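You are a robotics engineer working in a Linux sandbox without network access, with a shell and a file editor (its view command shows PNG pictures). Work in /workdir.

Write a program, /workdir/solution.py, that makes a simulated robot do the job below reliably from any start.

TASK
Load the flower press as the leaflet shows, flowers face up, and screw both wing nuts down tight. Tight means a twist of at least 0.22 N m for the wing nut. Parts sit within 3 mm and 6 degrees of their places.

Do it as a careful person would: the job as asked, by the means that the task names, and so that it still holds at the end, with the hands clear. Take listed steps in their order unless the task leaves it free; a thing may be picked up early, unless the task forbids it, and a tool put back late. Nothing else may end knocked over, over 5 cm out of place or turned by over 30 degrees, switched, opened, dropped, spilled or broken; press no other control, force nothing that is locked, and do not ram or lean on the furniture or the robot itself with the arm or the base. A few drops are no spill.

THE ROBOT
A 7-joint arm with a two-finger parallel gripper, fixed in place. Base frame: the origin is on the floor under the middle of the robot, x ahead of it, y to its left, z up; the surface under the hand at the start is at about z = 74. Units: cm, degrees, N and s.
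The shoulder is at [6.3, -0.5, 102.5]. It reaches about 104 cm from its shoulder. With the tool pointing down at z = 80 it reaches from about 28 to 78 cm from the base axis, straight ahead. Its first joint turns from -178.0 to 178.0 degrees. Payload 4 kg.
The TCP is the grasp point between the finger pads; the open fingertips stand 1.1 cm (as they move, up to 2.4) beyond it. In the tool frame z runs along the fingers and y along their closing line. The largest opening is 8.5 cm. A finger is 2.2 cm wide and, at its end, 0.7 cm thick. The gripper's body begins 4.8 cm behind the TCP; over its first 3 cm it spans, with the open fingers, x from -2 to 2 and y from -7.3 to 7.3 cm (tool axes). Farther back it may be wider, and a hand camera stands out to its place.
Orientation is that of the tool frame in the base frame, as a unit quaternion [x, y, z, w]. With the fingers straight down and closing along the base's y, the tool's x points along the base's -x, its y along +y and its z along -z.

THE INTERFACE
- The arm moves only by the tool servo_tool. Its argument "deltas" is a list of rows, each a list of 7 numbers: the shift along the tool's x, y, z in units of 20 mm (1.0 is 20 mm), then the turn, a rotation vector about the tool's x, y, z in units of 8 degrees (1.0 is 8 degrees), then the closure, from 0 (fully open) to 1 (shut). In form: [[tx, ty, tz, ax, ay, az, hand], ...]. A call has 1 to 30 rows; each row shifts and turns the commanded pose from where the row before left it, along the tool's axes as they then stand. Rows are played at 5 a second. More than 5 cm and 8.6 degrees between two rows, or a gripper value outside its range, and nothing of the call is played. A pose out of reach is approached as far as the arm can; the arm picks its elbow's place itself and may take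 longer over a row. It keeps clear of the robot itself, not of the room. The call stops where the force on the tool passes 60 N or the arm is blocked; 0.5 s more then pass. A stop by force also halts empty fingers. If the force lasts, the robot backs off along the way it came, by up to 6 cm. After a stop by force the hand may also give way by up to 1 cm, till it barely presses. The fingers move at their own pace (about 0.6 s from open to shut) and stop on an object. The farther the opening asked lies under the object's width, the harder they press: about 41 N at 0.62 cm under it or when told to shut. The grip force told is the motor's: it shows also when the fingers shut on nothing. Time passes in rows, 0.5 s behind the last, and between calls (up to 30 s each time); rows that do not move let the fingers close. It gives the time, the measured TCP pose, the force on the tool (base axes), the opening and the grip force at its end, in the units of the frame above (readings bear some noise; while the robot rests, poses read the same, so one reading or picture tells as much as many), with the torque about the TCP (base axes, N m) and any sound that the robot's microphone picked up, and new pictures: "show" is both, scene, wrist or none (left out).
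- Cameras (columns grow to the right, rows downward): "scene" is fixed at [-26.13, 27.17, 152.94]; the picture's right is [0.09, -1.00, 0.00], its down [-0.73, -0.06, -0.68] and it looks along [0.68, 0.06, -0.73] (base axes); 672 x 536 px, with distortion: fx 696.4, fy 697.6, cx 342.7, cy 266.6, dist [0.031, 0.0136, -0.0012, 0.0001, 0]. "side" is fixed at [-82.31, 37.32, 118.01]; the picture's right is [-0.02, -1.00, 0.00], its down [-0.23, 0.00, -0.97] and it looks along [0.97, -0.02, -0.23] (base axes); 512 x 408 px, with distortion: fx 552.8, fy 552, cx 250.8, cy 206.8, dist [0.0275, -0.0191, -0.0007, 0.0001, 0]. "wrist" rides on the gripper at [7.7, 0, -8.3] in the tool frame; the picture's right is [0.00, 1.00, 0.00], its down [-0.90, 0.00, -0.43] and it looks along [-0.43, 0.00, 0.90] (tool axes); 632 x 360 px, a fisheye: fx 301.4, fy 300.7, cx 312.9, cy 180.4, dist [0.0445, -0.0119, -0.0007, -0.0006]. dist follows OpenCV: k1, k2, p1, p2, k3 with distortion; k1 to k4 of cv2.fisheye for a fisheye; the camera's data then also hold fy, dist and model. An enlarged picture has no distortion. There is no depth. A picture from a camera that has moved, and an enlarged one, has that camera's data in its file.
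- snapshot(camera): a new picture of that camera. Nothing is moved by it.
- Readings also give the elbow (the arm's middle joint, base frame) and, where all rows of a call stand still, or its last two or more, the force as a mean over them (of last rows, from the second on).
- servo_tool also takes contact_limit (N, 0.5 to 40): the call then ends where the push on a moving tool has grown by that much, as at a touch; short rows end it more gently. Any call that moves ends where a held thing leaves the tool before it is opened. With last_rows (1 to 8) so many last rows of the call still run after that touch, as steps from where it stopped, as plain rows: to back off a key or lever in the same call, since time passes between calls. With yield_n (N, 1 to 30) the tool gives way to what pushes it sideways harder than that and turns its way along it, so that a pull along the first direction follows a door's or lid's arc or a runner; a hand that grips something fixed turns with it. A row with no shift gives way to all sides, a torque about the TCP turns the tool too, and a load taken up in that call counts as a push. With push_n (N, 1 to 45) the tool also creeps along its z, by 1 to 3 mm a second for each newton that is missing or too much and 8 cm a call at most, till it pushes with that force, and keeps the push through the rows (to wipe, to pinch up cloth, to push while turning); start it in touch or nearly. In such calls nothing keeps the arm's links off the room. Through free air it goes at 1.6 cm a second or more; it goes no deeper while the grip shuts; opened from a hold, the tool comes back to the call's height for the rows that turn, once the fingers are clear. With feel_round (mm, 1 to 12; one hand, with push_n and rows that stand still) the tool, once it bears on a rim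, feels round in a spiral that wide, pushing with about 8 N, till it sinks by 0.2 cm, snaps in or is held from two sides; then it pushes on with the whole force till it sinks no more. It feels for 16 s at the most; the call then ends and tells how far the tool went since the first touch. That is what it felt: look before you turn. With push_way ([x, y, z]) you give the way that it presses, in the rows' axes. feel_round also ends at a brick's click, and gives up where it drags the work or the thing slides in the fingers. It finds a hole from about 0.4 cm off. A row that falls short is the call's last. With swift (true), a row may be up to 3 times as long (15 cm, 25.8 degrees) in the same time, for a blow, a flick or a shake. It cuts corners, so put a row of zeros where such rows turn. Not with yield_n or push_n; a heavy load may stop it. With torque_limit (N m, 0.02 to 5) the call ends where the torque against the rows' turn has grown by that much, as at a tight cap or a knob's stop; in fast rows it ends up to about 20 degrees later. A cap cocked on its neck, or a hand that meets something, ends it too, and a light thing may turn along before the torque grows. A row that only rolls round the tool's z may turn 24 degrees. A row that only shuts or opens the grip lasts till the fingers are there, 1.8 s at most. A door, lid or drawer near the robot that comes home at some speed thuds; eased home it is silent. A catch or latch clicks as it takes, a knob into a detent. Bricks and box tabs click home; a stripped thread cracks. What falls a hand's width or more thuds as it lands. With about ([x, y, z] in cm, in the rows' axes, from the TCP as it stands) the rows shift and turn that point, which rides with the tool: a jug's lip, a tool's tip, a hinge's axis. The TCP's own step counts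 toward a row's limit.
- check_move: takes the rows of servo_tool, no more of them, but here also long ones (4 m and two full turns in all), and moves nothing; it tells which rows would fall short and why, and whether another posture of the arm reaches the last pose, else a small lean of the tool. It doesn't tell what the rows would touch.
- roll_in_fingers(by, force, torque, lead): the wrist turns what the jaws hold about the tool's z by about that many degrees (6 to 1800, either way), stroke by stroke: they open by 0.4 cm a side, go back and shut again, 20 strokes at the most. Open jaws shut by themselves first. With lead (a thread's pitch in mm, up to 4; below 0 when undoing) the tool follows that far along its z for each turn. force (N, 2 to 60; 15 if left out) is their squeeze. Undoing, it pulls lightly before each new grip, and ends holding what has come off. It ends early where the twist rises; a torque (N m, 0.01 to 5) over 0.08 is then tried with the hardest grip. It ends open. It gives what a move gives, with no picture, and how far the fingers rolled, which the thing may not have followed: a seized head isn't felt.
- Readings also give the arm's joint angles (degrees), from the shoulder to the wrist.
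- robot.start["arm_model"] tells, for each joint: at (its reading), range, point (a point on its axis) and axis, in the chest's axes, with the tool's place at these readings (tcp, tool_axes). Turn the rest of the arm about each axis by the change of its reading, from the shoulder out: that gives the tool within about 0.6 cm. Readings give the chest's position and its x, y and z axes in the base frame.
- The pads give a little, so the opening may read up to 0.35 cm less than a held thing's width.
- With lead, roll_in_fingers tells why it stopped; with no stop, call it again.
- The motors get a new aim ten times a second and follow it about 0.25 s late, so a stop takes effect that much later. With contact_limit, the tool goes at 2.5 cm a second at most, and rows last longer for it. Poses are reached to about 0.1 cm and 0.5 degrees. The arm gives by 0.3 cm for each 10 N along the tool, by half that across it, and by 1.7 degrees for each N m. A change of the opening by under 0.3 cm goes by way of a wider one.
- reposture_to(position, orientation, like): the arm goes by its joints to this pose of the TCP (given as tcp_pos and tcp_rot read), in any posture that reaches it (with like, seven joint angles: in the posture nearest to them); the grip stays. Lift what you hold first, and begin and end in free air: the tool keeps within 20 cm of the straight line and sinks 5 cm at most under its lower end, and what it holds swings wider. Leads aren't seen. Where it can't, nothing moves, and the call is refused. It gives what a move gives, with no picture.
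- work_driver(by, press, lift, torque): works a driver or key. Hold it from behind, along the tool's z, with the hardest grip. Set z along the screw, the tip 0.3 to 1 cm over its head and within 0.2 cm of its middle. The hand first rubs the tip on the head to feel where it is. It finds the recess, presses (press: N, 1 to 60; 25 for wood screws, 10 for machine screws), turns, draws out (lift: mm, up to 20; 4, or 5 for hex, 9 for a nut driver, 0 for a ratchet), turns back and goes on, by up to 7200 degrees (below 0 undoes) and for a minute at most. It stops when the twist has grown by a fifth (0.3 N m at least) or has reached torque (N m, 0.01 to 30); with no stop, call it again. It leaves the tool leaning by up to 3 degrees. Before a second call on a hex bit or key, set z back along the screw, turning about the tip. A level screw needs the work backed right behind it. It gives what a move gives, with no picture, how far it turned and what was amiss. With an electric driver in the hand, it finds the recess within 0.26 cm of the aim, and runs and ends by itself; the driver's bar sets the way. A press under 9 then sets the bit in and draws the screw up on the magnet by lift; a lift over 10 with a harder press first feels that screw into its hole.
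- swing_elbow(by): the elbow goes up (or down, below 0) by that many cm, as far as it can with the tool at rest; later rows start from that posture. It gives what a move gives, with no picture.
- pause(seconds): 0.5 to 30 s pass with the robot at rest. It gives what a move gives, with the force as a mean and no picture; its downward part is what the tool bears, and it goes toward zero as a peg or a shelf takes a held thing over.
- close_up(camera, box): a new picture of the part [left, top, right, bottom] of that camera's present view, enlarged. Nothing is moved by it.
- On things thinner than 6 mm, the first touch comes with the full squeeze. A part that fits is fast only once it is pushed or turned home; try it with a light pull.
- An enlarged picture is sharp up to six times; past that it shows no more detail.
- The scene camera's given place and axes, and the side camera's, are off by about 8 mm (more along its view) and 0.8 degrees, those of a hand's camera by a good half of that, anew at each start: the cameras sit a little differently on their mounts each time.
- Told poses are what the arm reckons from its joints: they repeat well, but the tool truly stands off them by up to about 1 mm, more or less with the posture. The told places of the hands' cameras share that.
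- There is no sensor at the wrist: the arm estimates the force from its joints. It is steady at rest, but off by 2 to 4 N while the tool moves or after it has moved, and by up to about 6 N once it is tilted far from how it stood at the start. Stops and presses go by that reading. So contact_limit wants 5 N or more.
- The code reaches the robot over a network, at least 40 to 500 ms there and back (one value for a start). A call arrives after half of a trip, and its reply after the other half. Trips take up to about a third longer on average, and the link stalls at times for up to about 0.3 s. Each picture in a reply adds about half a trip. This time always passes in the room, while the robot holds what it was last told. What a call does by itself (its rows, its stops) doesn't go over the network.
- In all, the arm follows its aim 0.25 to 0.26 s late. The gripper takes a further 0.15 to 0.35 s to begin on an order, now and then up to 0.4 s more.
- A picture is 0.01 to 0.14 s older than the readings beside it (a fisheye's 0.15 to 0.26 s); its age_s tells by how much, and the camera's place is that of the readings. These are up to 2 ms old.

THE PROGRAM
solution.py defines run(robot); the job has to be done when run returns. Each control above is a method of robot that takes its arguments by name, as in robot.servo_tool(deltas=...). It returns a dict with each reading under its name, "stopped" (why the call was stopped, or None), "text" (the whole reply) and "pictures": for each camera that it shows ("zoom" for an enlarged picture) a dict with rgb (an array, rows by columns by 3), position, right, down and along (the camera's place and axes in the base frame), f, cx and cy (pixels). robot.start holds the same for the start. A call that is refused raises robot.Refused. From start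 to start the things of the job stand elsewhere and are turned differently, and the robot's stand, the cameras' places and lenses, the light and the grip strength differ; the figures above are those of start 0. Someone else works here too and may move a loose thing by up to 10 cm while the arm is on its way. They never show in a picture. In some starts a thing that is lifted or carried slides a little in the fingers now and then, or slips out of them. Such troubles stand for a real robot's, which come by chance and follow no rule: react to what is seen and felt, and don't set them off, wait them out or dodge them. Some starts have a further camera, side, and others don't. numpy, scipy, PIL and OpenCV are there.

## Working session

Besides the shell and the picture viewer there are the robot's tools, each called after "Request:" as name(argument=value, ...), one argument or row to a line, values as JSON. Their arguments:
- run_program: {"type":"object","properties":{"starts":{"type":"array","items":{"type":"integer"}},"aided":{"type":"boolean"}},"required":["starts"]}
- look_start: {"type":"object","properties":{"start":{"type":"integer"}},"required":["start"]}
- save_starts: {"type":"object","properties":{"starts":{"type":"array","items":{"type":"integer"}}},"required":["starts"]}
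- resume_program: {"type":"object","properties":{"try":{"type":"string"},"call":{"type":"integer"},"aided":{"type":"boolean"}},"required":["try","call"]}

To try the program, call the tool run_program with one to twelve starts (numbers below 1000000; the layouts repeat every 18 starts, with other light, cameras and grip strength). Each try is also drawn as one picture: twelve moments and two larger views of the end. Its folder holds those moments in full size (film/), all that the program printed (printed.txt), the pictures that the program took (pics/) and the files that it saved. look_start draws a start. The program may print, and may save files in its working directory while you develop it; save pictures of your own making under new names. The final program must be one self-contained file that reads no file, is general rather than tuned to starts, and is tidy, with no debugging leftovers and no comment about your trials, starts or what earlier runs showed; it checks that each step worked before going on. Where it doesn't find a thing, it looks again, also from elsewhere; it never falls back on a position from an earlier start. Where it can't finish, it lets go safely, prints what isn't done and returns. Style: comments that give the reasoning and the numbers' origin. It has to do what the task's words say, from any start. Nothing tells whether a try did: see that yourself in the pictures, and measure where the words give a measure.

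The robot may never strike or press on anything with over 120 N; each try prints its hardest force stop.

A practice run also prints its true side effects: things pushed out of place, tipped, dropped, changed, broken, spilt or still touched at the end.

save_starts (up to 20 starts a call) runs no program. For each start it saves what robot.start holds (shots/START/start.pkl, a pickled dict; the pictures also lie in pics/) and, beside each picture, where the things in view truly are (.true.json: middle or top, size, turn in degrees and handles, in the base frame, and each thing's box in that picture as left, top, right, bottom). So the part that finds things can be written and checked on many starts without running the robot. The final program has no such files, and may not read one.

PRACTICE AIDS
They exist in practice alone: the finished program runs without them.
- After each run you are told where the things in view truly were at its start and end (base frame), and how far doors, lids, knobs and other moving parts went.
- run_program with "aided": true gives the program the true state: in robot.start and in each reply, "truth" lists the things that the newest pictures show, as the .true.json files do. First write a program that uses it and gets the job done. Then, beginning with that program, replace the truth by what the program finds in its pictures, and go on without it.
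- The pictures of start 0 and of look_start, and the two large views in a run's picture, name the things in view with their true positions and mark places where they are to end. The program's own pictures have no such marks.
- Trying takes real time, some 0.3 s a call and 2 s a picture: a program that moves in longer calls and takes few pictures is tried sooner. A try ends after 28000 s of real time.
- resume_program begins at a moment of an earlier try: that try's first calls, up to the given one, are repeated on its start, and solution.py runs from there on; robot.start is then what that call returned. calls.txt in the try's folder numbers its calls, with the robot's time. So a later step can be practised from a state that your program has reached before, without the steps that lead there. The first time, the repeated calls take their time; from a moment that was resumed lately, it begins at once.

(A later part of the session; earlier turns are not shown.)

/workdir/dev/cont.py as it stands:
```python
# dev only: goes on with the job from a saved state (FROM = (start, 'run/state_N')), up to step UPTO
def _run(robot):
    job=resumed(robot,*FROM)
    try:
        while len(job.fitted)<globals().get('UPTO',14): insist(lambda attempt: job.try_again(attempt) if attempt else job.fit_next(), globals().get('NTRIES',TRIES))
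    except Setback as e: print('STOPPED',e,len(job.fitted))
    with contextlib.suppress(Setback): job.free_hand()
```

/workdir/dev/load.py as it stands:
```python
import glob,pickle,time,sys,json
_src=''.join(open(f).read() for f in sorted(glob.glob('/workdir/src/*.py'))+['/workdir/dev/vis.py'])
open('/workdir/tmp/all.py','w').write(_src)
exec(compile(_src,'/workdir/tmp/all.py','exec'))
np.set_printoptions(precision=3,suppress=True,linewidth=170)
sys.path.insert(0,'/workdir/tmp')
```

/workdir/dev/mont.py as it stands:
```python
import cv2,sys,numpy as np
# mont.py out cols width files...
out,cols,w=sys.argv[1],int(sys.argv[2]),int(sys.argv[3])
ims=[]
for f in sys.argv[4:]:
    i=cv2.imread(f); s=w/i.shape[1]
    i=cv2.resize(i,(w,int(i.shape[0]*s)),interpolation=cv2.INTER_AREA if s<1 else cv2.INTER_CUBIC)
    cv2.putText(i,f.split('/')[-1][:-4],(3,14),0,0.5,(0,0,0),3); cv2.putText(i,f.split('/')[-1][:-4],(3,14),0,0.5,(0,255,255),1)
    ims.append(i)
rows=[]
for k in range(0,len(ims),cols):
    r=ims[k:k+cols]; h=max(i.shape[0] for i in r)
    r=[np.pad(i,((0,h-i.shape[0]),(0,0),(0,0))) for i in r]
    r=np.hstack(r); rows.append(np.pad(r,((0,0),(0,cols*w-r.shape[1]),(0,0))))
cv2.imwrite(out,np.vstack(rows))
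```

Request:
run_program(
  starts=[107,108,109,110,111,112,113,114,115,116,117,119],
)

```text
start 107: the program ran to its end; ended at 980 s after 524 calls; force stops 0; side effects: none; picture: runs/052_start107/film.png
truly, at the start (base frame, cm): felt pad middle [28.4, 42.6, 76.2], turned -45.0 degrees; yellow flower card middle [65.9, 16.4, 76.1], turned -45.0 degrees; felt pad middle [34.1, 48.2, 76.2], turned -45.0 degrees; blue flower card middle [60.2, 10.7, 76.1], turned -45.0 degrees; felt pad middle [39.7, 53.9, 76.2], turned -45.0 degrees; pink flower card middle [71.6, 22.1, 76.1], turned -45.0 degrees; felt pad middle [45.4, 59.5, 76.2], turned -45.0 degrees; press lid middle [77.2, 27.7, 76.5], turned -45.0 degrees; rubber buffer middle [56.3, 22.9, 75.6], turned -4.0 degrees; washer middle [48.2, 34.5, 76.2], turned 135.0 degrees; rubber buffer middle [68.7, 36.4, 75.6], turned 100.0 degrees; washer middle [52.2, 30.5, 76.2], turned 135.0 degrees; wing nut middle [38.2, 30.3, 76.1], turned -119.0 degrees; wing nut middle [46.1, 22.1, 76.1], turned 169.0 degrees; press base middle [56.9, 39.2, 78.5], turned -45.0 degrees
truly, at the end (base frame, cm): felt pad middle [57.0, 39.2, 78.9], turned -45.0 degrees; yellow flower card middle [56.9, 39.2, 77.1], turned -45.0 degrees; felt pad middle [56.9, 39.3, 78.2], turned -45.0 degrees; blue flower card middle [56.9, 39.2, 77.8], turned -45.0 degrees; felt pad middle [57.0, 39.2, 76.8], turned -45.0 degrees; pink flower card middle [56.9, 39.3, 78.5], turned -45.0 degrees; felt pad middle [56.9, 39.3, 77.5], turned -45.0 degrees; press lid middle [57.0, 39.3, 79.6], turned -45.0 degrees; rubber buffer middle [61.2, 35.1, 80.5], turned -9.0 degrees; washer middle [52.8, 43.4, 81.0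], turned 129.0 degrees; rubber buffer middle [52.8, 43.4, 80.5], turned 87.0 degrees; washer middle [61.2, 35.2, 81.0], turned 128.0 degrees; wing nut middle [52.8, 43.4, 82.0], turned -65.0 degrees; wing nut middle [61.1, 35.1, 82.0], turned -68.0 degrees; press base middle [57.0, 39.3, 78.5], turned -45.0 degrees; press board middle [60.5, 42.8, 75.1], turned -45.0 degrees
The press is loaded and both wing nuts are tight.

start 108: the program ran to its end; ended at 1097 s after 526 calls; force stops 0; side effects: none; picture: runs/052_start108/film.png
truly, at the start (base frame, cm): felt pad middle [17.8, 39.0, 76.2], turned -45.0 degrees; yellow flower card middle [55.3, 12.9, 76.1], turned -45.0 degrees; felt pad middle [23.5, 44.7, 76.2], turned -45.0 degrees; blue flower card middle [49.6, 7.2, 76.1], turned -45.0 degrees; felt pad middle [29.1, 50.3, 76.2], turned -45.0 degrees; pink flower card middle [61.0, 18.5, 76.1], turned -45.0 degrees; felt pad middle [34.8, 56.0, 76.2], turned -45.0 degrees; press lid middle [66.6, 24.2, 76.5], turned -45.0 degrees; rubber buffer middle [23.9, 26.0, 74.9], turned 126.0 degrees; washer middle [37.6, 31.0, 76.2], turned 135.0 degrees; rubber buffer middle [48.9, 22.8, 75.6], turned -49.0 degrees; washer middle [41.6, 27.0, 76.2], turned 135.0 degrees; wing nut middle [34.6, 39.9, 76.1], turned 174.0 degrees; wing nut middle [36.6, 15.7, 76.1], turned -44.0 degrees; press base middle [46.3, 35.7, 78.5], turned -45.0 degrees; press board middle [49.9, 39.2, 75.1], turned -45.0 degrees
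truly, at the end (base frame, cm): felt pad middle [46.4, 35.8, 78.9], turned -44.0 degrees; yellow flower card middle [46.4, 35.7, 77.1], turned -45.0 degrees; felt pad middle [46.4, 35.8, 78.2], turned -44.0 degrees; blue flower card middle [46.4, 35.8, 77.8], turned -45.0 degrees; felt pad middle [46.3, 35.8, 76.8], turned -45.0 degrees; pink flower card middle [46.4, 35.7, 78.5], turned -44.0 degrees; felt pad middle [46.3, 35.7, 77.5], turned -45.0 degrees; press lid middle [46.4, 35.8, 79.6], turned -45.0 degrees; rubber buffer middle [50.6, 31.6, 80.5], turned 144.0 degrees; washer middle [42.2, 39.9, 81.0], turned 134.0 degrees; rubber buffer middle [42.2, 39.9, 80.5], turned -42.0 degrees; washer middle [50.5, 31.6, 81.0], turned 131.0 degrees; wing nut middle [42.2, 39.9, 82.0], turned -67.0 degrees; wing nut middle [50.5, 31.6, 82.0], turned 29.0 degrees; press base middle [46.4, 35.7, 78.5], turned -45.0 degrees; press board middle [49.9, 39.3, 75.1], turned -45.0 degrees
The press is loaded and both wing nuts are tight.

start 109: the program ran to its end; ended at 1229 s after 614 calls; force stops 0; side effects: none; picture: runs/052_start109/film.png
truly, at the start (base frame, cm): felt pad middle [24.9, 39.0, 76.2], turned -45.0 degrees; yellow flower card middle [62.4, 12.9, 76.1], turned -45.0 degrees; felt pad middle [30.5, 44.7, 76.2], turned -45.0 degrees; blue flower card middle [56.7, 7.2, 76.1], turned -45.0 degrees; felt pad middle [36.2, 50.3, 76.2], turned -45.0 degrees; pink flower card middle [68.0, 18.5, 76.1], turned -45.0 degrees; felt pad middle [41.9, 56.0, 76.2], turned -45.0 degrees; press lid middle [73.7, 24.2, 76.5], turned -45.0 degrees; rubber buffer middle [50.7, 45.7, 75.6], turned 125.0 degrees; washer middle [44.7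, 31.0, 76.2], turned 135.0 degrees; rubber buffer middle [60.5, 39.0, 75.6], turned -86.0 degrees; washer middle [48.6, 27.0, 76.2], turned 135.0 degrees; wing nut middle [36.2, 30.8, 76.1], turned -176.0 degrees; wing nut middle [73.4, 10.3, 76.1], turned -140.0 degrees; press base middle [53.4, 35.7, 78.5], turned -45.0 degrees; press board middle [56.9, 39.2, 75.1], turned -45.0 degrees
truly, at the end (base frame, cm): felt pad middle [53.5, 35.8, 78.9], turned -45.0 degrees; yellow flower card middle [53.5, 35.7, 77.1], turned -45.0 degrees; felt pad middle [53.5, 35.7, 78.2], turned -45.0 degrees; blue flower card middle [53.5, 35.8, 77.8], turned -45.0 degrees; felt pad middle [53.5, 35.7, 76.8], turned -45.0 degrees; pink flower card middle [53.5, 35.7, 78.5], turned -45.0 degrees; felt pad middle [53.5, 35.7, 77.5], turned -45.0 degrees; press lid middle [53.5, 35.7, 79.6], turned -45.0 degrees; rubber buffer middle [49.3, 39.9, 80.5], turned 113.0 degrees; washer middle [49.3, 39.9, 81.0], turned 130.0 degrees; rubber buffer middle [57.7, 31.6, 80.5], turned -61.0 degrees; washer middle [57.7, 31.6, 81.0], turned 131.0 degrees; wing nut middle [49.3, 39.9, 82.0], turned -52.0 degrees; wing nut middle [57.6, 31.6, 82.0], turned -57.0 degrees; press base middle [53.5, 35.7, 78.5], turned -45.0 degrees; press board middle [56.9, 39.3, 75.1], turned -45.0 degrees
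Trying again: the felt pad has slipped from the fingers.
Trying again: the wing nut does not go onto the studs.
The press is loaded and both wing nuts are tight.

start 110: the program ran to its end; ended at 919 s after 508 calls; force stops 0; side effects: none; picture: runs/052_start110/film.png
truly, at the start (base frame, cm): felt pad middle [21.4, 49.6, 76.2], turned -45.0 degrees; yellow flower card middle [58.8, 23.5, 76.1], turned -45.0 degrees; felt pad middle [27.0, 55.3, 76.2], turned -45.0 degrees; blue flower card middle [53.2, 17.8, 76.1], turned -45.0 degrees; felt pad middle [32.7, 61.0, 76.2], turned -45.0 degrees; pink flower card middle [64.5, 29.1, 76.1], turned -45.0 degrees; felt pad middle [38.3, 66.6, 76.2], turned -45.0 degrees; press lid middle [70.1, 34.8, 76.5], turned -45.0 degrees; rubber buffer middle [29.1, 39.4, 75.6], turned -154.0 degrees; washer middle [41.2, 41.6, 76.2], turned 135.0 degrees; rubber buffer middle [58.8, 37.8, 75.6], turned 142.0 degrees; washer middle [45.1, 37.6, 76.2], turned 135.0 degrees; wing nut middle [35.1, 43.0, 76.1], turned -60.0 degrees; wing nut middle [47.0, 57.7, 76.1], turned 132.0 degrees; press base middle [49.9, 46.3, 78.5], turned -45.0 degrees
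truly, at the end (base frame, cm): felt pad middle [49.9, 46.4, 78.9], turned -44.0 degrees; yellow flower card middle [49.9, 46.3, 77.1], turned -45.0 degrees; felt pad middle [49.9, 46.3, 78.2], turned -45.0 degrees; blue flower card middle [49.9, 46.4, 77.8], turned -45.0 degrees; felt pad middle [49.9, 46.4, 76.8], turned -45.0 degrees; pink flower card middle [49.9, 46.4, 78.5], turned -44.0 degrees; felt pad middle [49.9, 46.3, 77.5], turned -45.0 degrees; press lid middle [49.9, 46.4, 79.6], turned -44.0 degrees; rubber buffer middle [54.1, 42.2, 80.5], turned -152.0 degrees; washer middle [45.7, 50.5, 81.0], turned 140.0 degrees; rubber buffer middle [45.7, 50.5, 80.5], turned 130.0 degrees; washer middle [54.1, 42.2, 81.0], turned 141.0 degrees; wing nut middle [54.1, 42.2, 82.0], turned -50.0 degrees; wing nut middle [45.7, 50.5, 82.0], turned 117.0 degrees; press base middle [49.9, 46.3, 78.5], turned -45.0 degrees; press board middle [53.4, 49.9, 75.1], turned -45.0 degrees
The press is loaded and both wing nuts are tight.

start 111: the program ran to its end; ended at 1449 s after 634 calls; force stops 0; side effects: none; picture: runs/052_start111/film.png
truly, at the start (base frame, cm): felt pad middle [14.3, 49.6, 76.2], turned -45.0 degrees; yellow flower card middle [51.8, 23.5, 76.1], turned -45.0 degrees; felt pad middle [19.9, 55.3, 76.2], turned -45.0 degrees; blue flower card middle [46.1, 17.8, 76.1], turned -45.0 degrees; felt pad middle [25.6, 61.0, 76.2], turned -45.0 degrees; pink flower card middle [57.4, 29.1, 76.1], turned -45.0 degrees; felt pad middle [31.3, 66.6, 76.2], turned -45.0 degrees; press lid middle [63.1, 34.8, 76.5], turned -45.0 degrees; rubber buffer middle [45.5, 31.6, 75.6], turned -67.0 degrees; washer middle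 [34.1, 41.6, 76.2], turned 135.0 degrees; rubber buffer middle [31.5, 25.8, 74.4], turned -36.0 degrees; washer middle [38.0, 37.6, 76.2], turned 135.0 degrees; wing nut middle [26.7, 29.9, 74.9], turned -17.0 degrees; wing nut middle [22.1, 34.8, 75.1], turned 25.0 degrees; press base middle [42.8, 46.3, 78.5], turned -45.0 degrees; press board middle [46.3, 49.9, 75.1], turned -45.0 degrees
truly, at the end (base frame, cm): felt pad middle [42.9, 46.3, 78.9], turned -45.0 degrees; yellow flower card middle [42.8, 46.4, 77.1], turned -45.0 degrees; felt pad middle [42.7, 46.4, 78.2], turned -45.0 degrees; blue flower card middle [42.8, 46.4, 77.8], turned -45.0 degrees; felt pad middle [42.8, 46.4, 76.8], turned -45.0 degrees; pink flower card middle [42.9, 46.3, 78.5], turned -45.0 degrees; felt pad middle [42.8, 46.3, 77.5], turned -45.0 degrees; press lid middle [42.8, 46.4, 79.6], turned -45.0 degrees; rubber buffer middle [38.7, 50.5, 80.5], turned -60.0 degrees; washer middle [38.7, 50.5, 81.0], turned 129.0 degrees; rubber buffer middle [47.0, 42.2, 80.5], turned -42.0 degrees; washer middle [47.0, 42.2, 81.0], turned 126.0 degrees; wing nut middle [37.2, 42.6, 75.7], turned -157.0 degrees; wing nut middle [38.6, 50.5, 82.0], turned 63.0 degrees; press base middle [42.8, 46.4, 78.5], turned -45.0 degrees; press board middle [46.3, 49.9, 75.1], turned -45.0 degrees
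Trying again: the wing nut has slipped from the fingers.
Trying again: there was no room to take the wing nut.
Trying again: there was no room to take the wing nut.
Trying again: there was no room to take the wing nut.
Trying again: there was no room to take the wing nut.
Trying again: there was no room to take the wing nut.
Trying again: there was no room to take the wing nut.
Trying again: there was no room to take the wing nut.
Trying again: there was no room to take the wing nut.
Stopped: there was no room to take the wing nut. Not done: wing nut.

start 112: the program ran to its end; ended at 1067 s after 509 calls; force stops 0; side effects: none; picture: runs/052_start112/film.png
truly, at the start (base frame, cm): felt pad middle [17.8, 39.0, 76.2], turned -45.0 degrees; yellow flower card middle [55.3, 12.9, 76.1], turned -45.0 degrees; felt pad middle [23.5, 44.7, 76.2], turned -45.0 degrees; blue flower card middle [49.6, 7.2, 76.1], turned -45.0 degrees; felt pad middle [29.1, 50.3, 76.2], turned -45.0 degrees; pink flower card middle [61.0, 18.5, 76.1], turned -45.0 degrees; felt pad middle [34.8, 56.0, 76.2], turned -45.0 degrees; press lid middle [66.6, 24.2, 76.5], turned -45.0 degrees; rubber buffer middle [57.4, 36.6, 75.6], turned -126.0 degrees; washer middle [37.6, 31.0, 76.2], turned 135.0 degrees; rubber buffer middle [52.5, 37.5, 75.6], turned 160.0 degrees; washer middle [41.6, 27.0, 76.2], turned 135.0 degrees; wing nut middle [34.9, 40.6, 76.1], turned -51.0 degrees; wing nut middle [25.6, 27.2, 76.1], turned 89.0 degrees; press base middle [46.3, 35.7, 78.5], turned -45.0 degrees; press board middle [49.9, 39.2, 75.1], turned -45.0 degrees
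truly, at the end (base frame, cm): felt pad middle [46.3, 35.8, 78.9], turned -45.0 degrees; yellow flower card middle [46.4, 35.8, 77.1], turned -45.0 degrees; felt pad middle [46.3, 35.9, 78.2], turned -45.0 degrees; blue flower card middle [46.2, 35.8, 77.8], turned -45.0 degrees; felt pad middle [46.3, 35.8, 76.8], turned -45.0 degrees; pink flower card middle [46.3, 35.8, 78.5], turned -45.0 degrees; felt pad middle [46.4, 35.8, 77.5], turned -45.0 degrees; press lid middle [46.3, 35.8, 79.6], turned -45.0 degrees; rubber buffer middle [50.5, 31.7, 80.5], turned -127.0 degrees; washer middle [42.1, 40.0, 81.0], turned 129.0 degrees; rubber buffer middle [42.1, 40.0, 80.5], turned 148.0 degrees; washer middle [50.5, 31.7, 81.0], turned 128.0 degrees; wing nut middle [42.1, 40.0, 82.0], turned 43.0 degrees; wing nut middle [50.5, 31.6, 82.0], turned 119.0 degrees; press base middle [46.3, 35.8, 78.5], turned -45.0 degrees; press board middle [49.8, 39.3, 75.1], turned -45.0 degrees
The press is loaded and both wing nuts are tight.

start 113: the program ran to its end; ended at 1103 s after 545 calls; force stops 0; side effects: none; picture: runs/052_start113/film.png
truly, at the start (base frame, cm): felt pad middle [28.4, 35.5, 76.2], turned -45.0 degrees; yellow flower card middle [65.9, 9.3, 76.1], turned -45.0 degrees; felt pad middle [34.1, 41.2, 76.2], turned -45.0 degrees; blue flower card middle [60.2, 3.7, 76.1], turned -45.0 degrees; felt pad middle [39.7, 46.8, 76.2], turned -45.0 degrees; pink flower card middle [71.6, 15.0, 76.1], turned -45.0 degrees; felt pad middle [45.4, 52.5, 76.2], turned -45.0 degrees; press lid middle [77.2, 20.6, 76.5], turned -45.0 degrees; rubber buffer middle [49.1, 39.3, 75.6], turned -25.0 degrees; washer middle [48.2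, 27.4, 76.2], turned 135.0 degrees; rubber buffer middle [52.8, 19.2, 75.6], turned 145.0 degrees; washer middle [52.2, 23.5, 76.2], turned 135.0 degrees; wing nut middle [37.7, 24.8, 76.1], turned -141.0 degrees; wing nut middle [38.7, 18.0, 74.9], turned -85.0 degrees; press base middle [56.9, 32.2, 78.5], turned -45.0 degrees; press board middle [60.5, 35.7, 75.1], turned -45.0 degrees
truly, at the end (base frame, cm): felt pad middle [57.0, 32.2, 78.9], turned -45.0 degrees; yellow flower card middle [57.0, 32.2, 77.1], turned -45.0 degrees; felt pad middle [57.0, 32.2, 78.2], turned -45.0 degrees; blue flower card middle [57.0, 32.3, 77.8], turned -45.0 degrees; felt pad middle [57.1, 32.2, 76.8], turned -45.0 degrees; pink flower card middle [57.0, 32.2, 78.5], turned -45.0 degrees; felt pad middle [57.0, 32.3, 77.5], turned -45.0 degrees; press lid middle [57.0, 32.3, 79.6], turned -45.0 degrees; rubber buffer middle [52.8, 36.4, 80.5], turned -24.0 degrees; washer middle [52.8, 36.5, 81.0], turned 124.0 degrees; rubber buffer middle [61.2, 28.1, 80.5], turned 142.0 degrees; washer middle [61.2, 28.1, 81.0], turned 148.0 degrees; wing nut middle [52.8, 36.4, 82.0], turned -57.0 degrees; wing nut middle [61.1, 28.1, 82.0], turned 135.0 degrees; press base middle [57.0, 32.2, 78.5], turned -45.0 degrees; press board middle [60.5, 35.7, 75.1], turned -45.0 degrees
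Trying again: the arm stopped short (stopped in row 15: the held thing left the tool; the commanded pose is now the measured one).
The press is loaded and both wing nuts are tight.

start 114: the program ran to its end; ended at 1084 s after 559 calls; force stops 0; side effects: none; picture: runs/052_start114/film.png
truly, at the start (base frame, cm): felt pad middle [24.9, 32.0, 76.2], turned -45.0 degrees; yellow flower card middle [62.4, 5.8, 76.1], turned -45.0 degrees; felt pad middle [30.5, 37.6, 76.2], turned -45.0 degrees; blue flower card middle [56.7, 0.1, 76.1], turned -45.0 degrees; felt pad middle [36.2, 43.3, 76.2], turned -45.0 degrees; pink flower card middle [68.0, 11.5, 76.1], turned -45.0 degrees; felt pad middle [41.9, 48.9, 76.2], turned -45.0 degrees; press lid middle [73.7, 17.1, 76.5], turned -45.0 degrees; rubber buffer middle [54.6, 12.7, 75.6], turned 134.0 degrees; washer middle [44.7, 23.9, 76.2], turned 135.0 degrees; rubber buffer middle [45.5, 15.5, 75.6], turned -54.0 degrees; washer middle [48.6, 19.9, 76.2], turned 135.0 degrees; wing nut middle [42.8, 31.2, 76.1], turned 18.0 degrees; wing nut middle [45.5, 10.5, 76.1], turned -46.0 degrees; press base middle [53.4, 28.6, 78.5], turned -45.0 degrees; press board middle [56.9, 32.2, 75.1], turned -45.0 degrees
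truly, at the end (base frame, cm): felt pad middle [53.5, 28.7, 78.9], turned -45.0 degrees; yellow flower card middle [53.5, 28.7, 77.1], turned -45.0 degrees; felt pad middle [53.5, 28.7, 78.2], turned -45.0 degrees; blue flower card middle [53.5, 28.7, 77.8], turned -45.0 degrees; felt pad middle [53.4, 28.7, 76.8], turned -45.0 degrees; pink flower card middle [53.4, 28.6, 78.5], turned -45.0 degrees; felt pad middle [53.5, 28.7, 77.5], turned -45.0 degrees; press lid middle [53.5, 28.6, 79.6], turned -45.0 degrees; rubber buffer middle [57.7, 24.5, 80.5], turned 126.0 degrees; washer middle [49.3, 32.8, 81.0], turned 143.0 degrees; rubber buffer middle [49.3, 32.8, 80.5], turned -67.0 degrees; washer middle [57.7, 24.5, 81.0], turned 142.0 degrees; wing nut middle [49.3, 32.8, 82.0], turned 107.0 degrees; wing nut middle [57.6, 24.5, 82.0], turned 24.0 degrees; press base middle [53.5, 28.7, 78.5], turned -45.0 degrees; press board middle [56.9, 32.2, 75.1], turned -45.0 degrees
Trying again: the buffer is no longer where it was.
The press is loaded and both wing nuts are tight.

start 115: the program ran to its end; ended at 1102 s after 561 calls; force stops 0; side effects: none; picture: runs/052_start115/film.png
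truly, at the start (base frame, cm): felt pad middle [24.9, 39.0, 76.2], turned -45.0 degrees; yellow flower card middle [62.4, 12.9, 76.1], turned -45.0 degrees; felt pad middle [30.5, 44.7, 76.2], turned -45.0 degrees; blue flower card middle [56.7, 7.2, 76.1], turned -45.0 degrees; felt pad middle [36.2, 50.3, 76.2], turned -45.0 degrees; pink flower card middle [68.0, 18.5, 76.1], turned -45.0 degrees; felt pad middle [41.9, 56.0, 76.2], turned -45.0 degrees; press lid middle [73.7, 24.2, 76.5], turned -45.0 degrees; rubber buffer middle [43.6, 36.3, 75.6], turned -9.0 degrees; washer middle [44.7, 31.0, 76.2], turned 135.0 degrees; rubber buffer middle [46.7, 15.8, 75.6], turned -81.0 degrees; washer middle [48.6, 27.0, 76.2], turned 135.0 degrees; wing nut middle [57.1, 24.3, 76.1], turned -115.0 degrees; wing nut middle [48.1, 8.5, 74.9], turned 149.0 degrees; press base middle [53.4, 35.7, 78.5], turned -45.0 degrees; press board middle [56.9, 39.2, 75.1], turned -45.0 degrees
truly, at the end (base frame, cm): felt pad middle [53.5, 35.8, 78.9], turned -45.0 degrees; yellow flower card middle [53.6, 35.8, 77.1], turned -45.0 degrees; felt pad middle [53.5, 35.8, 78.2], turned -45.0 degrees; blue flower card middle [53.5, 35.7, 77.8], turned -45.0 degrees; felt pad middle [53.5, 35.7, 76.8], turned -45.0 degrees; pink flower card middle [53.5, 35.8, 78.5], turned -45.0 degrees; felt pad middle [53.5, 35.8, 77.5], turned -45.0 degrees; press lid middle [53.5, 35.8, 79.6], turned -45.0 degrees; rubber buffer middle [49.3, 39.9, 80.5], turned -12.0 degrees; washer middle [49.3, 40.0, 81.0], turned 128.0 degrees; rubber buffer middle [57.7, 31.6, 80.5], turned -87.0 degrees; washer middle [57.6, 31.6, 81.0], turned 127.0 degrees; wing nut middle [49.3, 39.9, 82.0],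 turned -58.0 degrees; wing nut middle [57.6, 31.6, 82.0], turned -148.0 degrees; press base middle [53.4, 35.8, 78.5], turned -45.0 degrees; press board middle [56.9, 39.3, 75.1], turned -45.0 degrees
Trying again: the arm stopped short (stopped in row 16: the held thing left the tool; the commanded pose is now the measured one).
The press is loaded and both wing nuts are tight.

start 116: the program ran to its end; ended at 1007 s after 495 calls; force stops 0; side effects: none; picture: runs/052_start116/film.png
truly, at the start (base frame, cm): felt pad middle [17.8, 39.0, 76.2], turned -45.0 degrees; yellow flower card middle [55.3, 12.9, 76.1], turned -45.0 degrees; felt pad middle [23.5, 44.7, 76.2], turned -45.0 degrees; blue flower card middle [49.6, 7.2, 76.1], turned -45.0 degrees; felt pad middle [29.1, 50.3, 76.2], turned -45.0 degrees; pink flower card middle [61.0, 18.5, 76.1], turned -45.0 degrees; felt pad middle [34.8, 56.0, 76.2], turned -45.0 degrees; press lid middle [66.6, 24.2, 76.5], turned -45.0 degrees; rubber buffer middle [36.0, 25.7, 75.6], turned 16.0 degrees; washer middle [37.6, 31.0, 76.2], turned 135.0 degrees; rubber buffer middle [48.4, 45.0, 75.6], turned 128.0 degrees; washer middle [41.6, 27.0, 76.2], turned 135.0 degrees; wing nut middle [49.3, 22.6, 76.1], turned 77.0 degrees; wing nut middle [54.0, 26.5, 76.1], turned 11.0 degrees
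truly, at the end (base frame, cm): felt pad middle [46.3, 35.7, 78.9], turned -45.0 degrees; yellow flower card middle [46.3, 35.8, 77.1], turned -44.0 degrees; felt pad middle [46.3, 35.7, 78.2], turned -44.0 degrees; blue flower card middle [46.3, 35.8, 77.8], turned -44.0 degrees; felt pad middle [46.3, 35.8, 76.8], turned -44.0 degrees; pink flower card middle [46.3, 35.7, 78.5], turned -45.0 degrees; felt pad middle [46.3, 35.7, 77.5], turned -45.0 degrees; press lid middle [46.3, 35.7, 79.6], turned -45.0 degrees; rubber buffer middle [50.5, 31.7, 80.5], turned 12.0 degrees; washer middle [42.1, 39.9, 81.0], turned 144.0 degrees; rubber buffer middle [42.1, 39.9, 80.5], turned 111.0 degrees; washer middle [50.5, 31.6, 81.0], turned 143.0 degrees; wing nut middle [50.5, 31.6, 82.0], turned 135.0 degrees; wing nut middle [42.1, 39.9, 82.0], turned 46.0 degrees; press base middle [46.3, 35.8, 78.5], turned -45.0 degrees; press board middle [49.9, 39.2, 75.1], turned -45.0 degrees
The press is loaded and both wing nuts are tight.

start 117: the program ran to its end; ended at 1046 s after 526 calls; force stops 0; side effects: none; picture: runs/052_start117/film.png
truly, at the start (base frame, cm): felt pad middle [17.8, 53.2, 76.2], turned -45.0 degrees; yellow flower card middle [55.3, 27.0, 76.1], turned -45.0 degrees; felt pad middle [23.5, 58.8, 76.2], turned -45.0 degrees; blue flower card middle [49.6, 21.4, 76.1], turned -45.0 degrees; felt pad middle [29.1, 64.5, 76.2], turned -45.0 degrees; pink flower card middle [61.0, 32.7, 76.1], turned -45.0 degrees; felt pad middle [34.8, 70.1, 76.2], turned -45.0 degrees; press lid middle [66.6, 38.3, 76.5], turned -45.0 degrees; rubber buffer middle [58.7, 49.6, 75.6], turned 128.0 degrees; washer middle [37.6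, 45.1, 76.2], turned 135.0 degrees; rubber buffer middle [26.7, 45.0, 75.6], turned -173.0 degrees; washer middle [41.6, 41.2, 76.2], turned 135.0 degrees; wing nut middle [45.0, 61.7, 76.1], turned -26.0 degrees; wing nut middle [41.2, 35.5, 76.1], turned 169.0 degrees; press base middle [46.3, 49.9, 78.5], turned -45.0 degrees; press board middle [49.9, 53.4, 75.1], turned -45.0 degrees
truly, at the end (base frame, cm): felt pad middle [46.3, 50.0, 78.9], turned -45.0 degrees; yellow flower card middle [46.2, 50.0, 77.1], turned -45.0 degrees; felt pad middle [46.3, 50.0, 78.2], turned -45.0 degrees; blue flower card middle [46.3, 50.0, 77.8], turned -45.0 degrees; felt pad middle [46.3, 50.0, 76.8], turned -45.0 degrees; pink flower card middle [46.3, 50.0, 78.5], turned -45.0 degrees; felt pad middle [46.3, 50.0, 77.5], turned -45.0 degrees; press lid middle [46.3, 50.0, 79.6], turned -45.0 degrees; rubber buffer middle [42.1, 54.1, 80.5], turned 130.0 degrees; washer middle [42.1, 54.1, 81.0], turned 140.0 degrees; rubber buffer middle [50.5, 45.8, 80.5], turned 173.0 degrees; washer middle [50.5, 45.8, 81.0], turned 138.0 degrees; wing nut middle [42.1, 54.1, 82.0], turned 23.0 degrees; wing nut middle [50.5, 45.8, 82.0], turned -66.0 degrees; press base middle [46.3, 49.9, 78.5], turned -45.0 degrees; press board middle [49.9, 53.4, 75.1], turned -45.0 degrees
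The press is loaded and both wing nuts are tight.

start 119: the program ran to its end; ended at 1124 s after 563 calls; force stops 0; side effects: none; picture: runs/052_start119/film.png
truly, at the start (base frame, cm): felt pad middle [21.4, 28.4, 76.2], turned -45.0 degrees; yellow flower card middle [58.8, 2.3, 76.1], turned -45.0 degrees; felt pad middle [27.0, 34.1, 76.2], turned -45.0 degrees; blue flower card middle [53.2, -3.4, 76.1], turned -45.0 degrees; felt pad middle [32.7, 39.7, 76.2], turned -45.0 degrees; pink flower card middle [64.5, 7.9, 76.1], turned -45.0 degrees; felt pad middle [38.3, 45.4, 76.2], turned -45.0 degrees; press lid middle [70.1, 13.6, 76.5], turned -45.0 degrees; rubber buffer middle [59.0, 17.2, 75.6], turned 139.0 degrees; washer middle [41.2, 20.4, 76.2], turned 135.0 degrees; rubber buffer middle [42.7, 3.0, 75.6], turned -13.0 degrees; washer middle [45.1, 16.4, 76.2], turned 135.0 degrees; wing nut middle [37.5, 12.2, 76.1], turned 40.0 degrees; wing nut middle [30.4, 12.4, 75.1], turned 45.0 degrees; press base middle [49.9, 25.1, 78.5], turned -45.0 degrees; press board middle [53.4, 28.6, 75.1], turned -45.0 degrees
truly, at the end (base frame, cm): felt pad middle [49.9, 25.1, 78.9], turned -45.0 degrees; yellow flower card middle [49.8, 25.2, 77.1], turned -44.0 degrees; felt pad middle [49.9, 25.1, 78.2], turned -45.0 degrees; blue flower card middle [49.8, 25.2, 77.8], turned -44.0 degrees; felt pad middle [49.8, 25.1, 76.8], turned -45.0 degrees; pink flower card middle [49.9, 25.1, 78.5], turned -45.0 degrees; felt pad middle [49.8, 25.2, 77.5], turned -44.0 degrees; press lid middle [49.9, 25.1, 79.6], turned -44.0 degrees; rubber buffer middle [45.7, 29.3, 80.5], turned 121.0 degrees; washer middle [45.7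, 29.3, 81.0], turned 133.0 degrees; rubber buffer middle [54.0, 21.0, 80.5], turned -25.0 degrees; washer middle [54.0, 20.9, 81.0], turned 132.0 degrees; wing nut middle [45.7, 29.3, 82.0], turned 112.0 degrees; wing nut middle [54.1, 21.0, 82.0], turned 76.0 degrees; press base middle [49.9, 25.1, 78.5], turned -45.0 degrees; press board middle [53.4, 28.6, 75.1], turned -45.0 degrees
The press is loaded and both wing nuts are tight.
```

```bash
cd /workdir; ls runs/052_start111; ls runs/052_start111/pics | tail -150 | grep png | tr '\n' ' '; cat dev/cont2.py; cat dev/trace.py; cat dev/off.py; cat dev/inject.py
```

```text
calls.txt
film
film.png
pics
printed.txt
solution.py
504_zoom.png 506_zoom.png 508_zoom.png 510_zoom.png 512_zoom.png 516_zoom.png 520_zoom.png 522_zoom.png 524_zoom.png 526_zoom.png 528_zoom.png 531_zoom.png 533_zoom.png 535_zoom.png 537_zoom.png 541_zoom.png 545_zoom.png 547_zoom.png 549_zoom.png 551_zoom.png 553_zoom.png 556_zoom.png 558_zoom.png 560_zoom.png 562_zoom.png 566_zoom.png 570_zoom.png 572_zoom.png 574_zoom.png 576_zoom.png 578_zoom.png 580_zoom.png 583_zoom.png 586_zoom.png 588_zoom.png 592_zoom.png 596_zoom.png 598_zoom.png 600_zoom.png 602_zoom.png 604_zoom.png 606_zoom.png 608_zoom.png 611_zoom.png 613_zoom.png 617_zoom.png 621_zoom.png 623_zoom.png 625_zoom.png 627_zoom.png 629_zoom.png 631_zoom.png 633_zoom.png 635_zoom.png 637_zoom.png 642_zoom.png 646_zoom.png 648_zoom.png 650_zoom.png 652_zoom.png 654_zoom.png 656_zoom.png 658_zoom.png 660_zoom.png 662_zoom.png 666_zoom.png 670_zoom.png 673_zoom.png 675_zoom.png 677_zoom.png 679_zoom.png 681_zoom.png 683_zoom.png 685_zoom.png 687_zoom.png # dev only: as cont.py, but begins with the recovery; the part in work was last at AT (board frame)
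def _run(robot):
    job=resumed(robot,*FROM); name=STEPS[len(job.fitted)][0]
    part=min([p for p in job.loose if p.name==name],key=lambda p:np.linalg.norm(p.middle-job.press[:3,3])); job.loose.remove(part)
    job.in_work=Part(name,job.board@shift(*AT)); first=True
    try:
        while len(job.fitted)<UPTO:
            insist(lambda attempt: job.try_again(attempt+first) if attempt+first else job.fit_next(), globals().get('NTRIES',TRIES)); first=False
    except Setback as e: print('STOPPED',e,len(job.fitted))
    with contextlib.suppress(Setback): job.free_hand()
# dev only: log every call and save every view
import pickle as _pk, os as _os, time as _tm, builtins as _bi, traceback as _tb
np.set_printoptions(precision=3,suppress=True,linewidth=170)
_truth=[None]; _n=[0]; _f=[None]; _job=[None]
def log(*a):
    if _f[0] is None: _f[0]=open('trace.txt','w')
    _bi.print(*a,file=_f[0],flush=True)
def print(*a): _bi.print(f'#{_n[0]}',*a,flush=True); log('PRINT',*a)
def rel(T):
    J=_job[0]; return show(inverse(J.board)@T) if J is not None and J.board is not None else show(T)
def _trace(robot):
    class T:
        def __getattr__(s,k):
            f=getattr(robot,k)
            if not callable(f) or k=='Refused': return f
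            def g(**kw):
                r=f(**kw); _n[0]+=1
                if 'truth' in r: _truth[0]=r['truth']
                if 'tcp_pos' in r:
                    d=kw.get('deltas'); o={a:b for a,b in kw.items() if a!='deltas'}
                    log(f"   #{_n[0]} t{r['clock']} {sys._getframe(3).f_code.co_name} n={len(d) if d else ''} {o or ''} p{r['tcp_pos']} F{r['contact_force']} T{r['torque']} gap {r['finger_gap']} {r['grip_force']} j{[round(j) for j in r['joint angles'][2:]]} {r['stopped'] or ''}", [l for l in r['text'].split('\n') if l.split(':')[0] not in ('clock','tcp_pos','tcp_rot','contact_force','torque','finger_gap','grip_force','joint angles','elbow','chest position','chest axes') and not l.startswith(('joints allow','stopped'))] or '')
                return r
            return g
    return T()
import sys
_look=Arm.look
def _l(self,p,r):
    v=_look(self,p,r); v.n=v.picture['n']=_n[0]; _os.makedirs('views',exist_ok=True)
    _pk.dump(dict(rgb=v.picture['rgb'],white=self.white,f=v.f,cx=v.centre[0],cy=v.centre[1],camera=v.camera,tool=v.tool,gap=self.gap,point=p,truth=_truth[0]),open(f'views/{_n[0]:04d}.pkl','wb'))
    log(f'   #{_n[0]} look r={r}')
    return v
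Arm.look=_l
_fit=fit; _k=[0]
def fit(shape,at,views,reach,spread):
    T,q=_fit(shape,at,views,reach,spread); fr=sys._getframe(1)
    while fr.f_code.co_name in ('best_of','<listcomp>','<genexpr>'): fr=fr.f_back
    who=fr.f_code.co_name
    if who not in ('sight_plates','fit_plate') and not (who=='look_in_hand' and 'swing' in fr.f_locals and q<.6) and not (who=='find_nut' and q<.55) and not (who=='best_pose' and len(views)>1 and q<.5):
        name=([k for k,v in SHAPES.items() if v is shape]+['other'])[0]; d=inverse(at)@T; _k[0]+=1
        log(f'FIT {_k[0]} {who} {name} share {q:.2f} at {rel(T)} moved {T[:3,3]-at[:3,3]} {np.degrees(Rotation.from_matrix(d[:3,:3]).as_rotvec()).round(1)}')
        _os.makedirs('fits',exist_ok=True); cv2.imwrite(f'fits/{_k[0]:03d}_{_n[0]}_{who}.jpg',draw(views[0],[(shape,T,(0,255,0))]))
    return T,q
def _wrap(name):
    f=getattr(Job,name)
    def g(self,*a,**k):
        _job[0]=self; log(f'>> {name}',*[x for x in a if isinstance(x,(str,int,float))],f'cpu {_tm.process_time():.0f}')
        if name=='fit_next':
            A=self.arm; _pk.dump(dict(board=self.board,press=self.press,loose=[(p.name,p.at) for p in self.loose],fitted=[(p.name,p.at) for p in self.fitted],mount=A.mount,white=A.white,told=(A.told_mount,A.told_room),skew=A.told_room[:3,3],asked=A.asked_gap),open(f'state_{_n[0]}.pkl','wb'))
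        try: return f(self,*a,**k)
        except Setback as e: log(f'!! {name}: {e}'); raise
    setattr(Job,name,g)
for _m in ('find_board','calibrate','note_plates','inspect','check_plates','find_studs','take','thread_on','lay_down','check_seated','fit_next','start_nut','tighten','try_again','slide_down','check_first_nut','free_hand','note_fallen'): _wrap(_m)
_cg=choose_grasp
def choose_grasp(part,arm,ground,nxt):
    r=_cg(part,arm,ground,nxt)
    if r is None: log('GRASP none',rel(part.at)); return r
    h,T=r; log(f'GRASP {part.name} w {h.width:.2f} open {h.opening:.2f} tool {rel(T)} roll {arm.roll(T):.0f} in hand {show(h.at)} next {nxt(h):.1f}'); return h,T
_sm=solve_mount
def solve_mount(s):
    m,e=_sm(s); log('MOUNT',[len(x) for x in s],m[:3,3],np.degrees(Rotation.from_matrix((inverse(NOMINAL_MOUNT)@m)[:3,:3]).as_rotvec()),e); return m,e
_pl=plate_looks
def plate_looks(v,f,*a):
    r=_pl(v,f,*a)
    if a: log("LOOKS",r)
    return r
def restore(job,f):
    d=_pk.load(open(f,'rb')); A=job.arm; job.board,job.press=d['board'],d['press']; A.mount,A.white,A.asked_gap=d['mount'],d['white'],d['asked']; A.told_mount,A.told_room=d['told']
    job.loose=[Part(*p) for p in d['loose']]; job.fitted=[Part(*p) for p in d['fitted']]; _job[0]=job
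_run=run
def run(robot):
    try: _run(_trace(robot))
    except Exception: log(_tb.format_exc()); raise
    finally: print(f'end cpu {_tm.process_time():.0f}')
def resumed(robot,start,state):
    class P:
        def __getattr__(s,k): return getattr(robot,k)
    p=P(); p.start=_pk.load(open(f'/workdir/shots/{start}/start.pkl','rb'))
    job=Job(p); restore(job,f'/workdir/runs/{state}.pkl'); job.arm.reading=robot.pause(seconds=0.5); return job
# offline helpers: exec(open('/workdir/dev/off.py').read())
exec(open('/workdir/dev/load.py').read())
import subprocess
def loadview(f,mount=None,white=None):
    d=pickle.load(open(f,'rb')); cam=d['camera'] if mount is None else d['tool']@mount
    v=View({**d,'rgb':d['rgb']/(d['white'] if white is None else white)},cam,d['tool'],[s.placed(d['tool']) for s in finger_solids(d['gap'])+hand_solids(d['gap'])[:4]]); v.point=d['point']; v.name=f; return v
def state(run,k=0): return pickle.load(open(sorted(glob.glob(f'/workdir/runs/{run}/state_*'),key=lambda f:int(f.split('_')[-1][:-4]))[k],'rb'))
class Fake:
    def __init__(s,d): s.start=d
def settool(A,T): A.reading=dict(A.reading,tcp_pos=T[:3,3],tcp_rot=Rotation.from_matrix(T[:3,:3]).as_quat())
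def offjob(run,n):
    st=int(run.split('start')[1])%18; J=Job(Fake(pickle.load(open(f'/workdir/shots/{st}/start.pkl','rb')))); d=pickle.load(open(f'/workdir/runs/{run}/state_{n}.pkl','rb'))
    J.board,J.press=d['board'],d['press']; J.arm.mount,J.arm.white=d['mount'],d['white']; J.loose=[Part(*p) for p in d['loose']]; J.fitted=[Part(*p) for p in d['fitted']]; return J
# dev only: lets go of the part at a random moment of its carry, to practise the recovery
_rng=np.random.default_rng(); _inj=dict(arm=False,count={})
def _t_on(self,x,_f=Job.thread_on):
    k=len(self.fitted); c=_inj['count'].get(k,0)
    if self.held.name in DROP and _rng.random()<(globals().get('PDROP',1) if c==0 else 0): _inj['arm']=True
    _inj['count'][k]=c+1
    return _f(self,x)
Job.thread_on=_t_on
def _play(self,rows,_f=Arm.play,**o):
    if _inj['arm'] and len(rows)>4:
        _inj['arm']=False; n=len(rows)-3; k=int(_rng.integers(int(n*globals().get('EARLIEST',.1)),n+1)); c=float(np.clip(1-self.asked_gap/OPEN,0,1)); c2=max(0,1-(self.gap+.7)/OPEN)
        R=[[*map(float,r),c] for r in rows[:k]]+[[*map(float,r),c2] for r in (list(rows[k:k+3]))]+[[0]*6+[c2]]*2
        for i in range(0,len(R),30): self.reading=self.ask('servo_tool',deltas=R[i:i+30])
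        _f(self,[np.zeros(6)]*3); log('DROPPED',_job[0].held.name,k,n,rel(self.tool@_job[0].held.at)); return True
    return _f(self,rows,**o)
Arm.play=_play
def _nf(self,views,name,place,_f=Job.note_fallen):
    seen={}
    for v in views:
        for t in (_pk.load(open(f'views/{v.picture["n"]:04d}.pkl','rb'))['truth'] or []):
            if t['name'].split()[0]==name.split()[0] or (name=='lid' and 'lid' in t['name']): seen[tuple(t['centre'])]=t
    for t in seen.values():
        p=apply(inverse(self.board),t['centre'])
        if t['tilt'] or abs(t['yaw']+45)>1 or (abs(abs(p[0])-22.5)>.5 and np.hypot(*p[:2])>.3): log('TRUE',name,p.round(1),'yaw',t['yaw']+45,'tilt',t['tilt'])
    _pk.dump(dict(views=[v.picture['n'] for v in views],name=name,place=place,truth=list(seen.values()),board=self.board,press=self.press,loose=[(p.name,p.at) for p in self.loose],fitted=[(p.name,p.at) for p in self.fitted]),open(f'fallen_{_n[0]}.pkl','wb'))
    part=_f(self,views,name,place); log('FOUND',name,apply(inverse(self.board),part.middle).round(1),rel(part.at)[-24:],[v.picture['n'] for v in views][::6]); return part
Job.note_fallen=_nf
def _ns(self,views,name,attempt,_f=Job.note_small):
    if self.fitted:
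        seen={}
        for v in views:
            for t in (_pk.load(open(f'views/{v.picture["n"]:04d}.pkl','rb'))['truth'] or []):
                if t['name'].split()[-1]==name.split()[-1]: seen[tuple(t['centre'])]=t
        for t in seen.values(): log('TRUE',name,apply(inverse(self.board),t['centre']).round(1),'tilt',t['tilt'])
    _f(self,views,name,attempt)
    if self.fitted:
        for p in self.loose:
            if p.name==name: log('FOUND',name,apply(inverse(self.board),p.middle).round(1),'tilt',round(tilt_of(p.at)),[v.picture['n'] for v in views][::6])
Job.note_small=_ns
def _run(robot):
    job=Job(robot); job.find_board(); insist(job.prepare,3)
    try:
        while len(job.fitted)<UPTO: insist(lambda attempt: job.try_again(attempt) if attempt else job.fit_next(), TRIES)
    except Setback as e: print('STOPPED',e,len(job.fitted))
    with contextlib.suppress(Setback): job.free_hand()
```

```bash
cd /workdir; grep -n "left the tool" runs/052_start111/calls.txt | cut -c1-200; sed -n 470,560p runs/052_start111/calls.txt | cut -c1-150
```

```text
470 1054.1 s servo_tool
471 1058.4 s servo_tool
472 1058.8 s close_up
473 1063.3 s servo_tool
474 1063.7 s close_up
475 1068.2 s servo_tool
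476 1068.7 s close_up
477 1073.2 s servo_tool
478 1073.7 s close_up
479 1077.3 s servo_tool
480 1077.7 s close_up
481 1082.4 s servo_tool
482 1082.8 s close_up
483 1087.4 s servo_tool
484 1087.8 s close_up
485 1092.6 s servo_tool
486 1093.0 s close_up
487 1095.5 s servo_tool
488 1095.9 s close_up
489 1099.7 s servo_tool
490 1100.8 s servo_tool
491 1106.0 s servo_tool
492 1106.4 s close_up
493 1109.6 s servo_tool
494 1110.7 s servo_tool
495 1115.2 s servo_tool
496 1115.6 s close_up
497 1120.2 s servo_tool
498 1120.6 s close_up
499 1125.2 s servo_tool
500 1125.7 s close_up
501 1130.2 s servo_tool
502 1130.8 s close_up
503 1134.3 s servo_tool
504 1134.8 s close_up
505 1139.4 s servo_tool
506 1139.9 s close_up
507 1144.4 s servo_tool
508 1144.9 s close_up
509 1149.7 s servo_tool
510 1150.1 s close_up
511 1152.5 s servo_tool
512 1152.9 s close_up
513 1156.8 s servo_tool
514 1158.0 s servo_tool
515 1164.5 s servo_tool
516 1165.0 s close_up
517 1168.3 s servo_tool
518 1169.4 s servo_tool
519 1173.8 s servo_tool
520 1174.2 s close_up
521 1178.9 s servo_tool
522 1179.3 s close_up
523 1183.9 s servo_tool
524 1184.3 s close_up
525 1189.0 s servo_tool
526 1189.5 s close_up
527 1193.2 s servo_tool
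528 1193.6 s close_up
529 1198.1 s servo_tool
530 1198.6 s close_up
531 1203.1 s servo_tool
532 1203.5 s close_up
533 1212.0 s servo_tool
534 1213.2 s servo_tool
535 1213.6 s close_up
536 1216.3 s servo_tool
537 1216.8 s close_up
538 1220.5 s servo_tool
539 1221.6 s servo_tool
540 1226.7 s servo_tool
541 1227.1 s close_up
542 1230.2 s servo_tool
543 1231.4 s servo_tool
544 1234.0 s servo_tool
545 1234.4 s close_up
546 1239.0 s servo_tool
547 1239.4 s close_up
548 1244.0 s servo_tool
549 1244.3 s close_up
550 1248.9 s servo_tool
551 1249.3 s close_up
552 1252.8 s servo_tool
553 1253.2 s close_up
554 1257.8 s servo_tool
555 1258.2 s close_up
556 1262.8 s servo_tool
557 1263.2 s close_up
558 1268.0 s servo_tool
559 1268.5 s close_up
560 1270.8 s servo_tool
```

```bash
cd /workdir; python3 dev/mont.py tmp/m.png 4 400 runs/052_start111/pics/{644,646,642,666,668,670,617,621}_zoom.png 2>/dev/null || python3 dev/mont.py tmp/m.png 3 500 runs/052_start111/pics/{642,646,666,670,617,621}_zoom.png; ls tmp/m.png; cat runs/052_start111/printed.txt
```

```text
tmp/m.png
Trying again: the wing nut has slipped from the fingers.
Trying again: there was no room to take the wing nut.
Trying again: there was no room to take the wing nut.
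Trying again: there was no room to take the wing nut.
Trying again: there was no room to take the wing nut.
Trying again: there was no room to take the wing nut.
Trying again: there was no room to take the wing nut.
Trying again: there was no room to take the wing nut.
Trying again: there was no room to take the wing nut.
Stopped: there was no room to take the wing nut. Not done: wing nut.
```

View /workdir/runs/052_start111/film.png

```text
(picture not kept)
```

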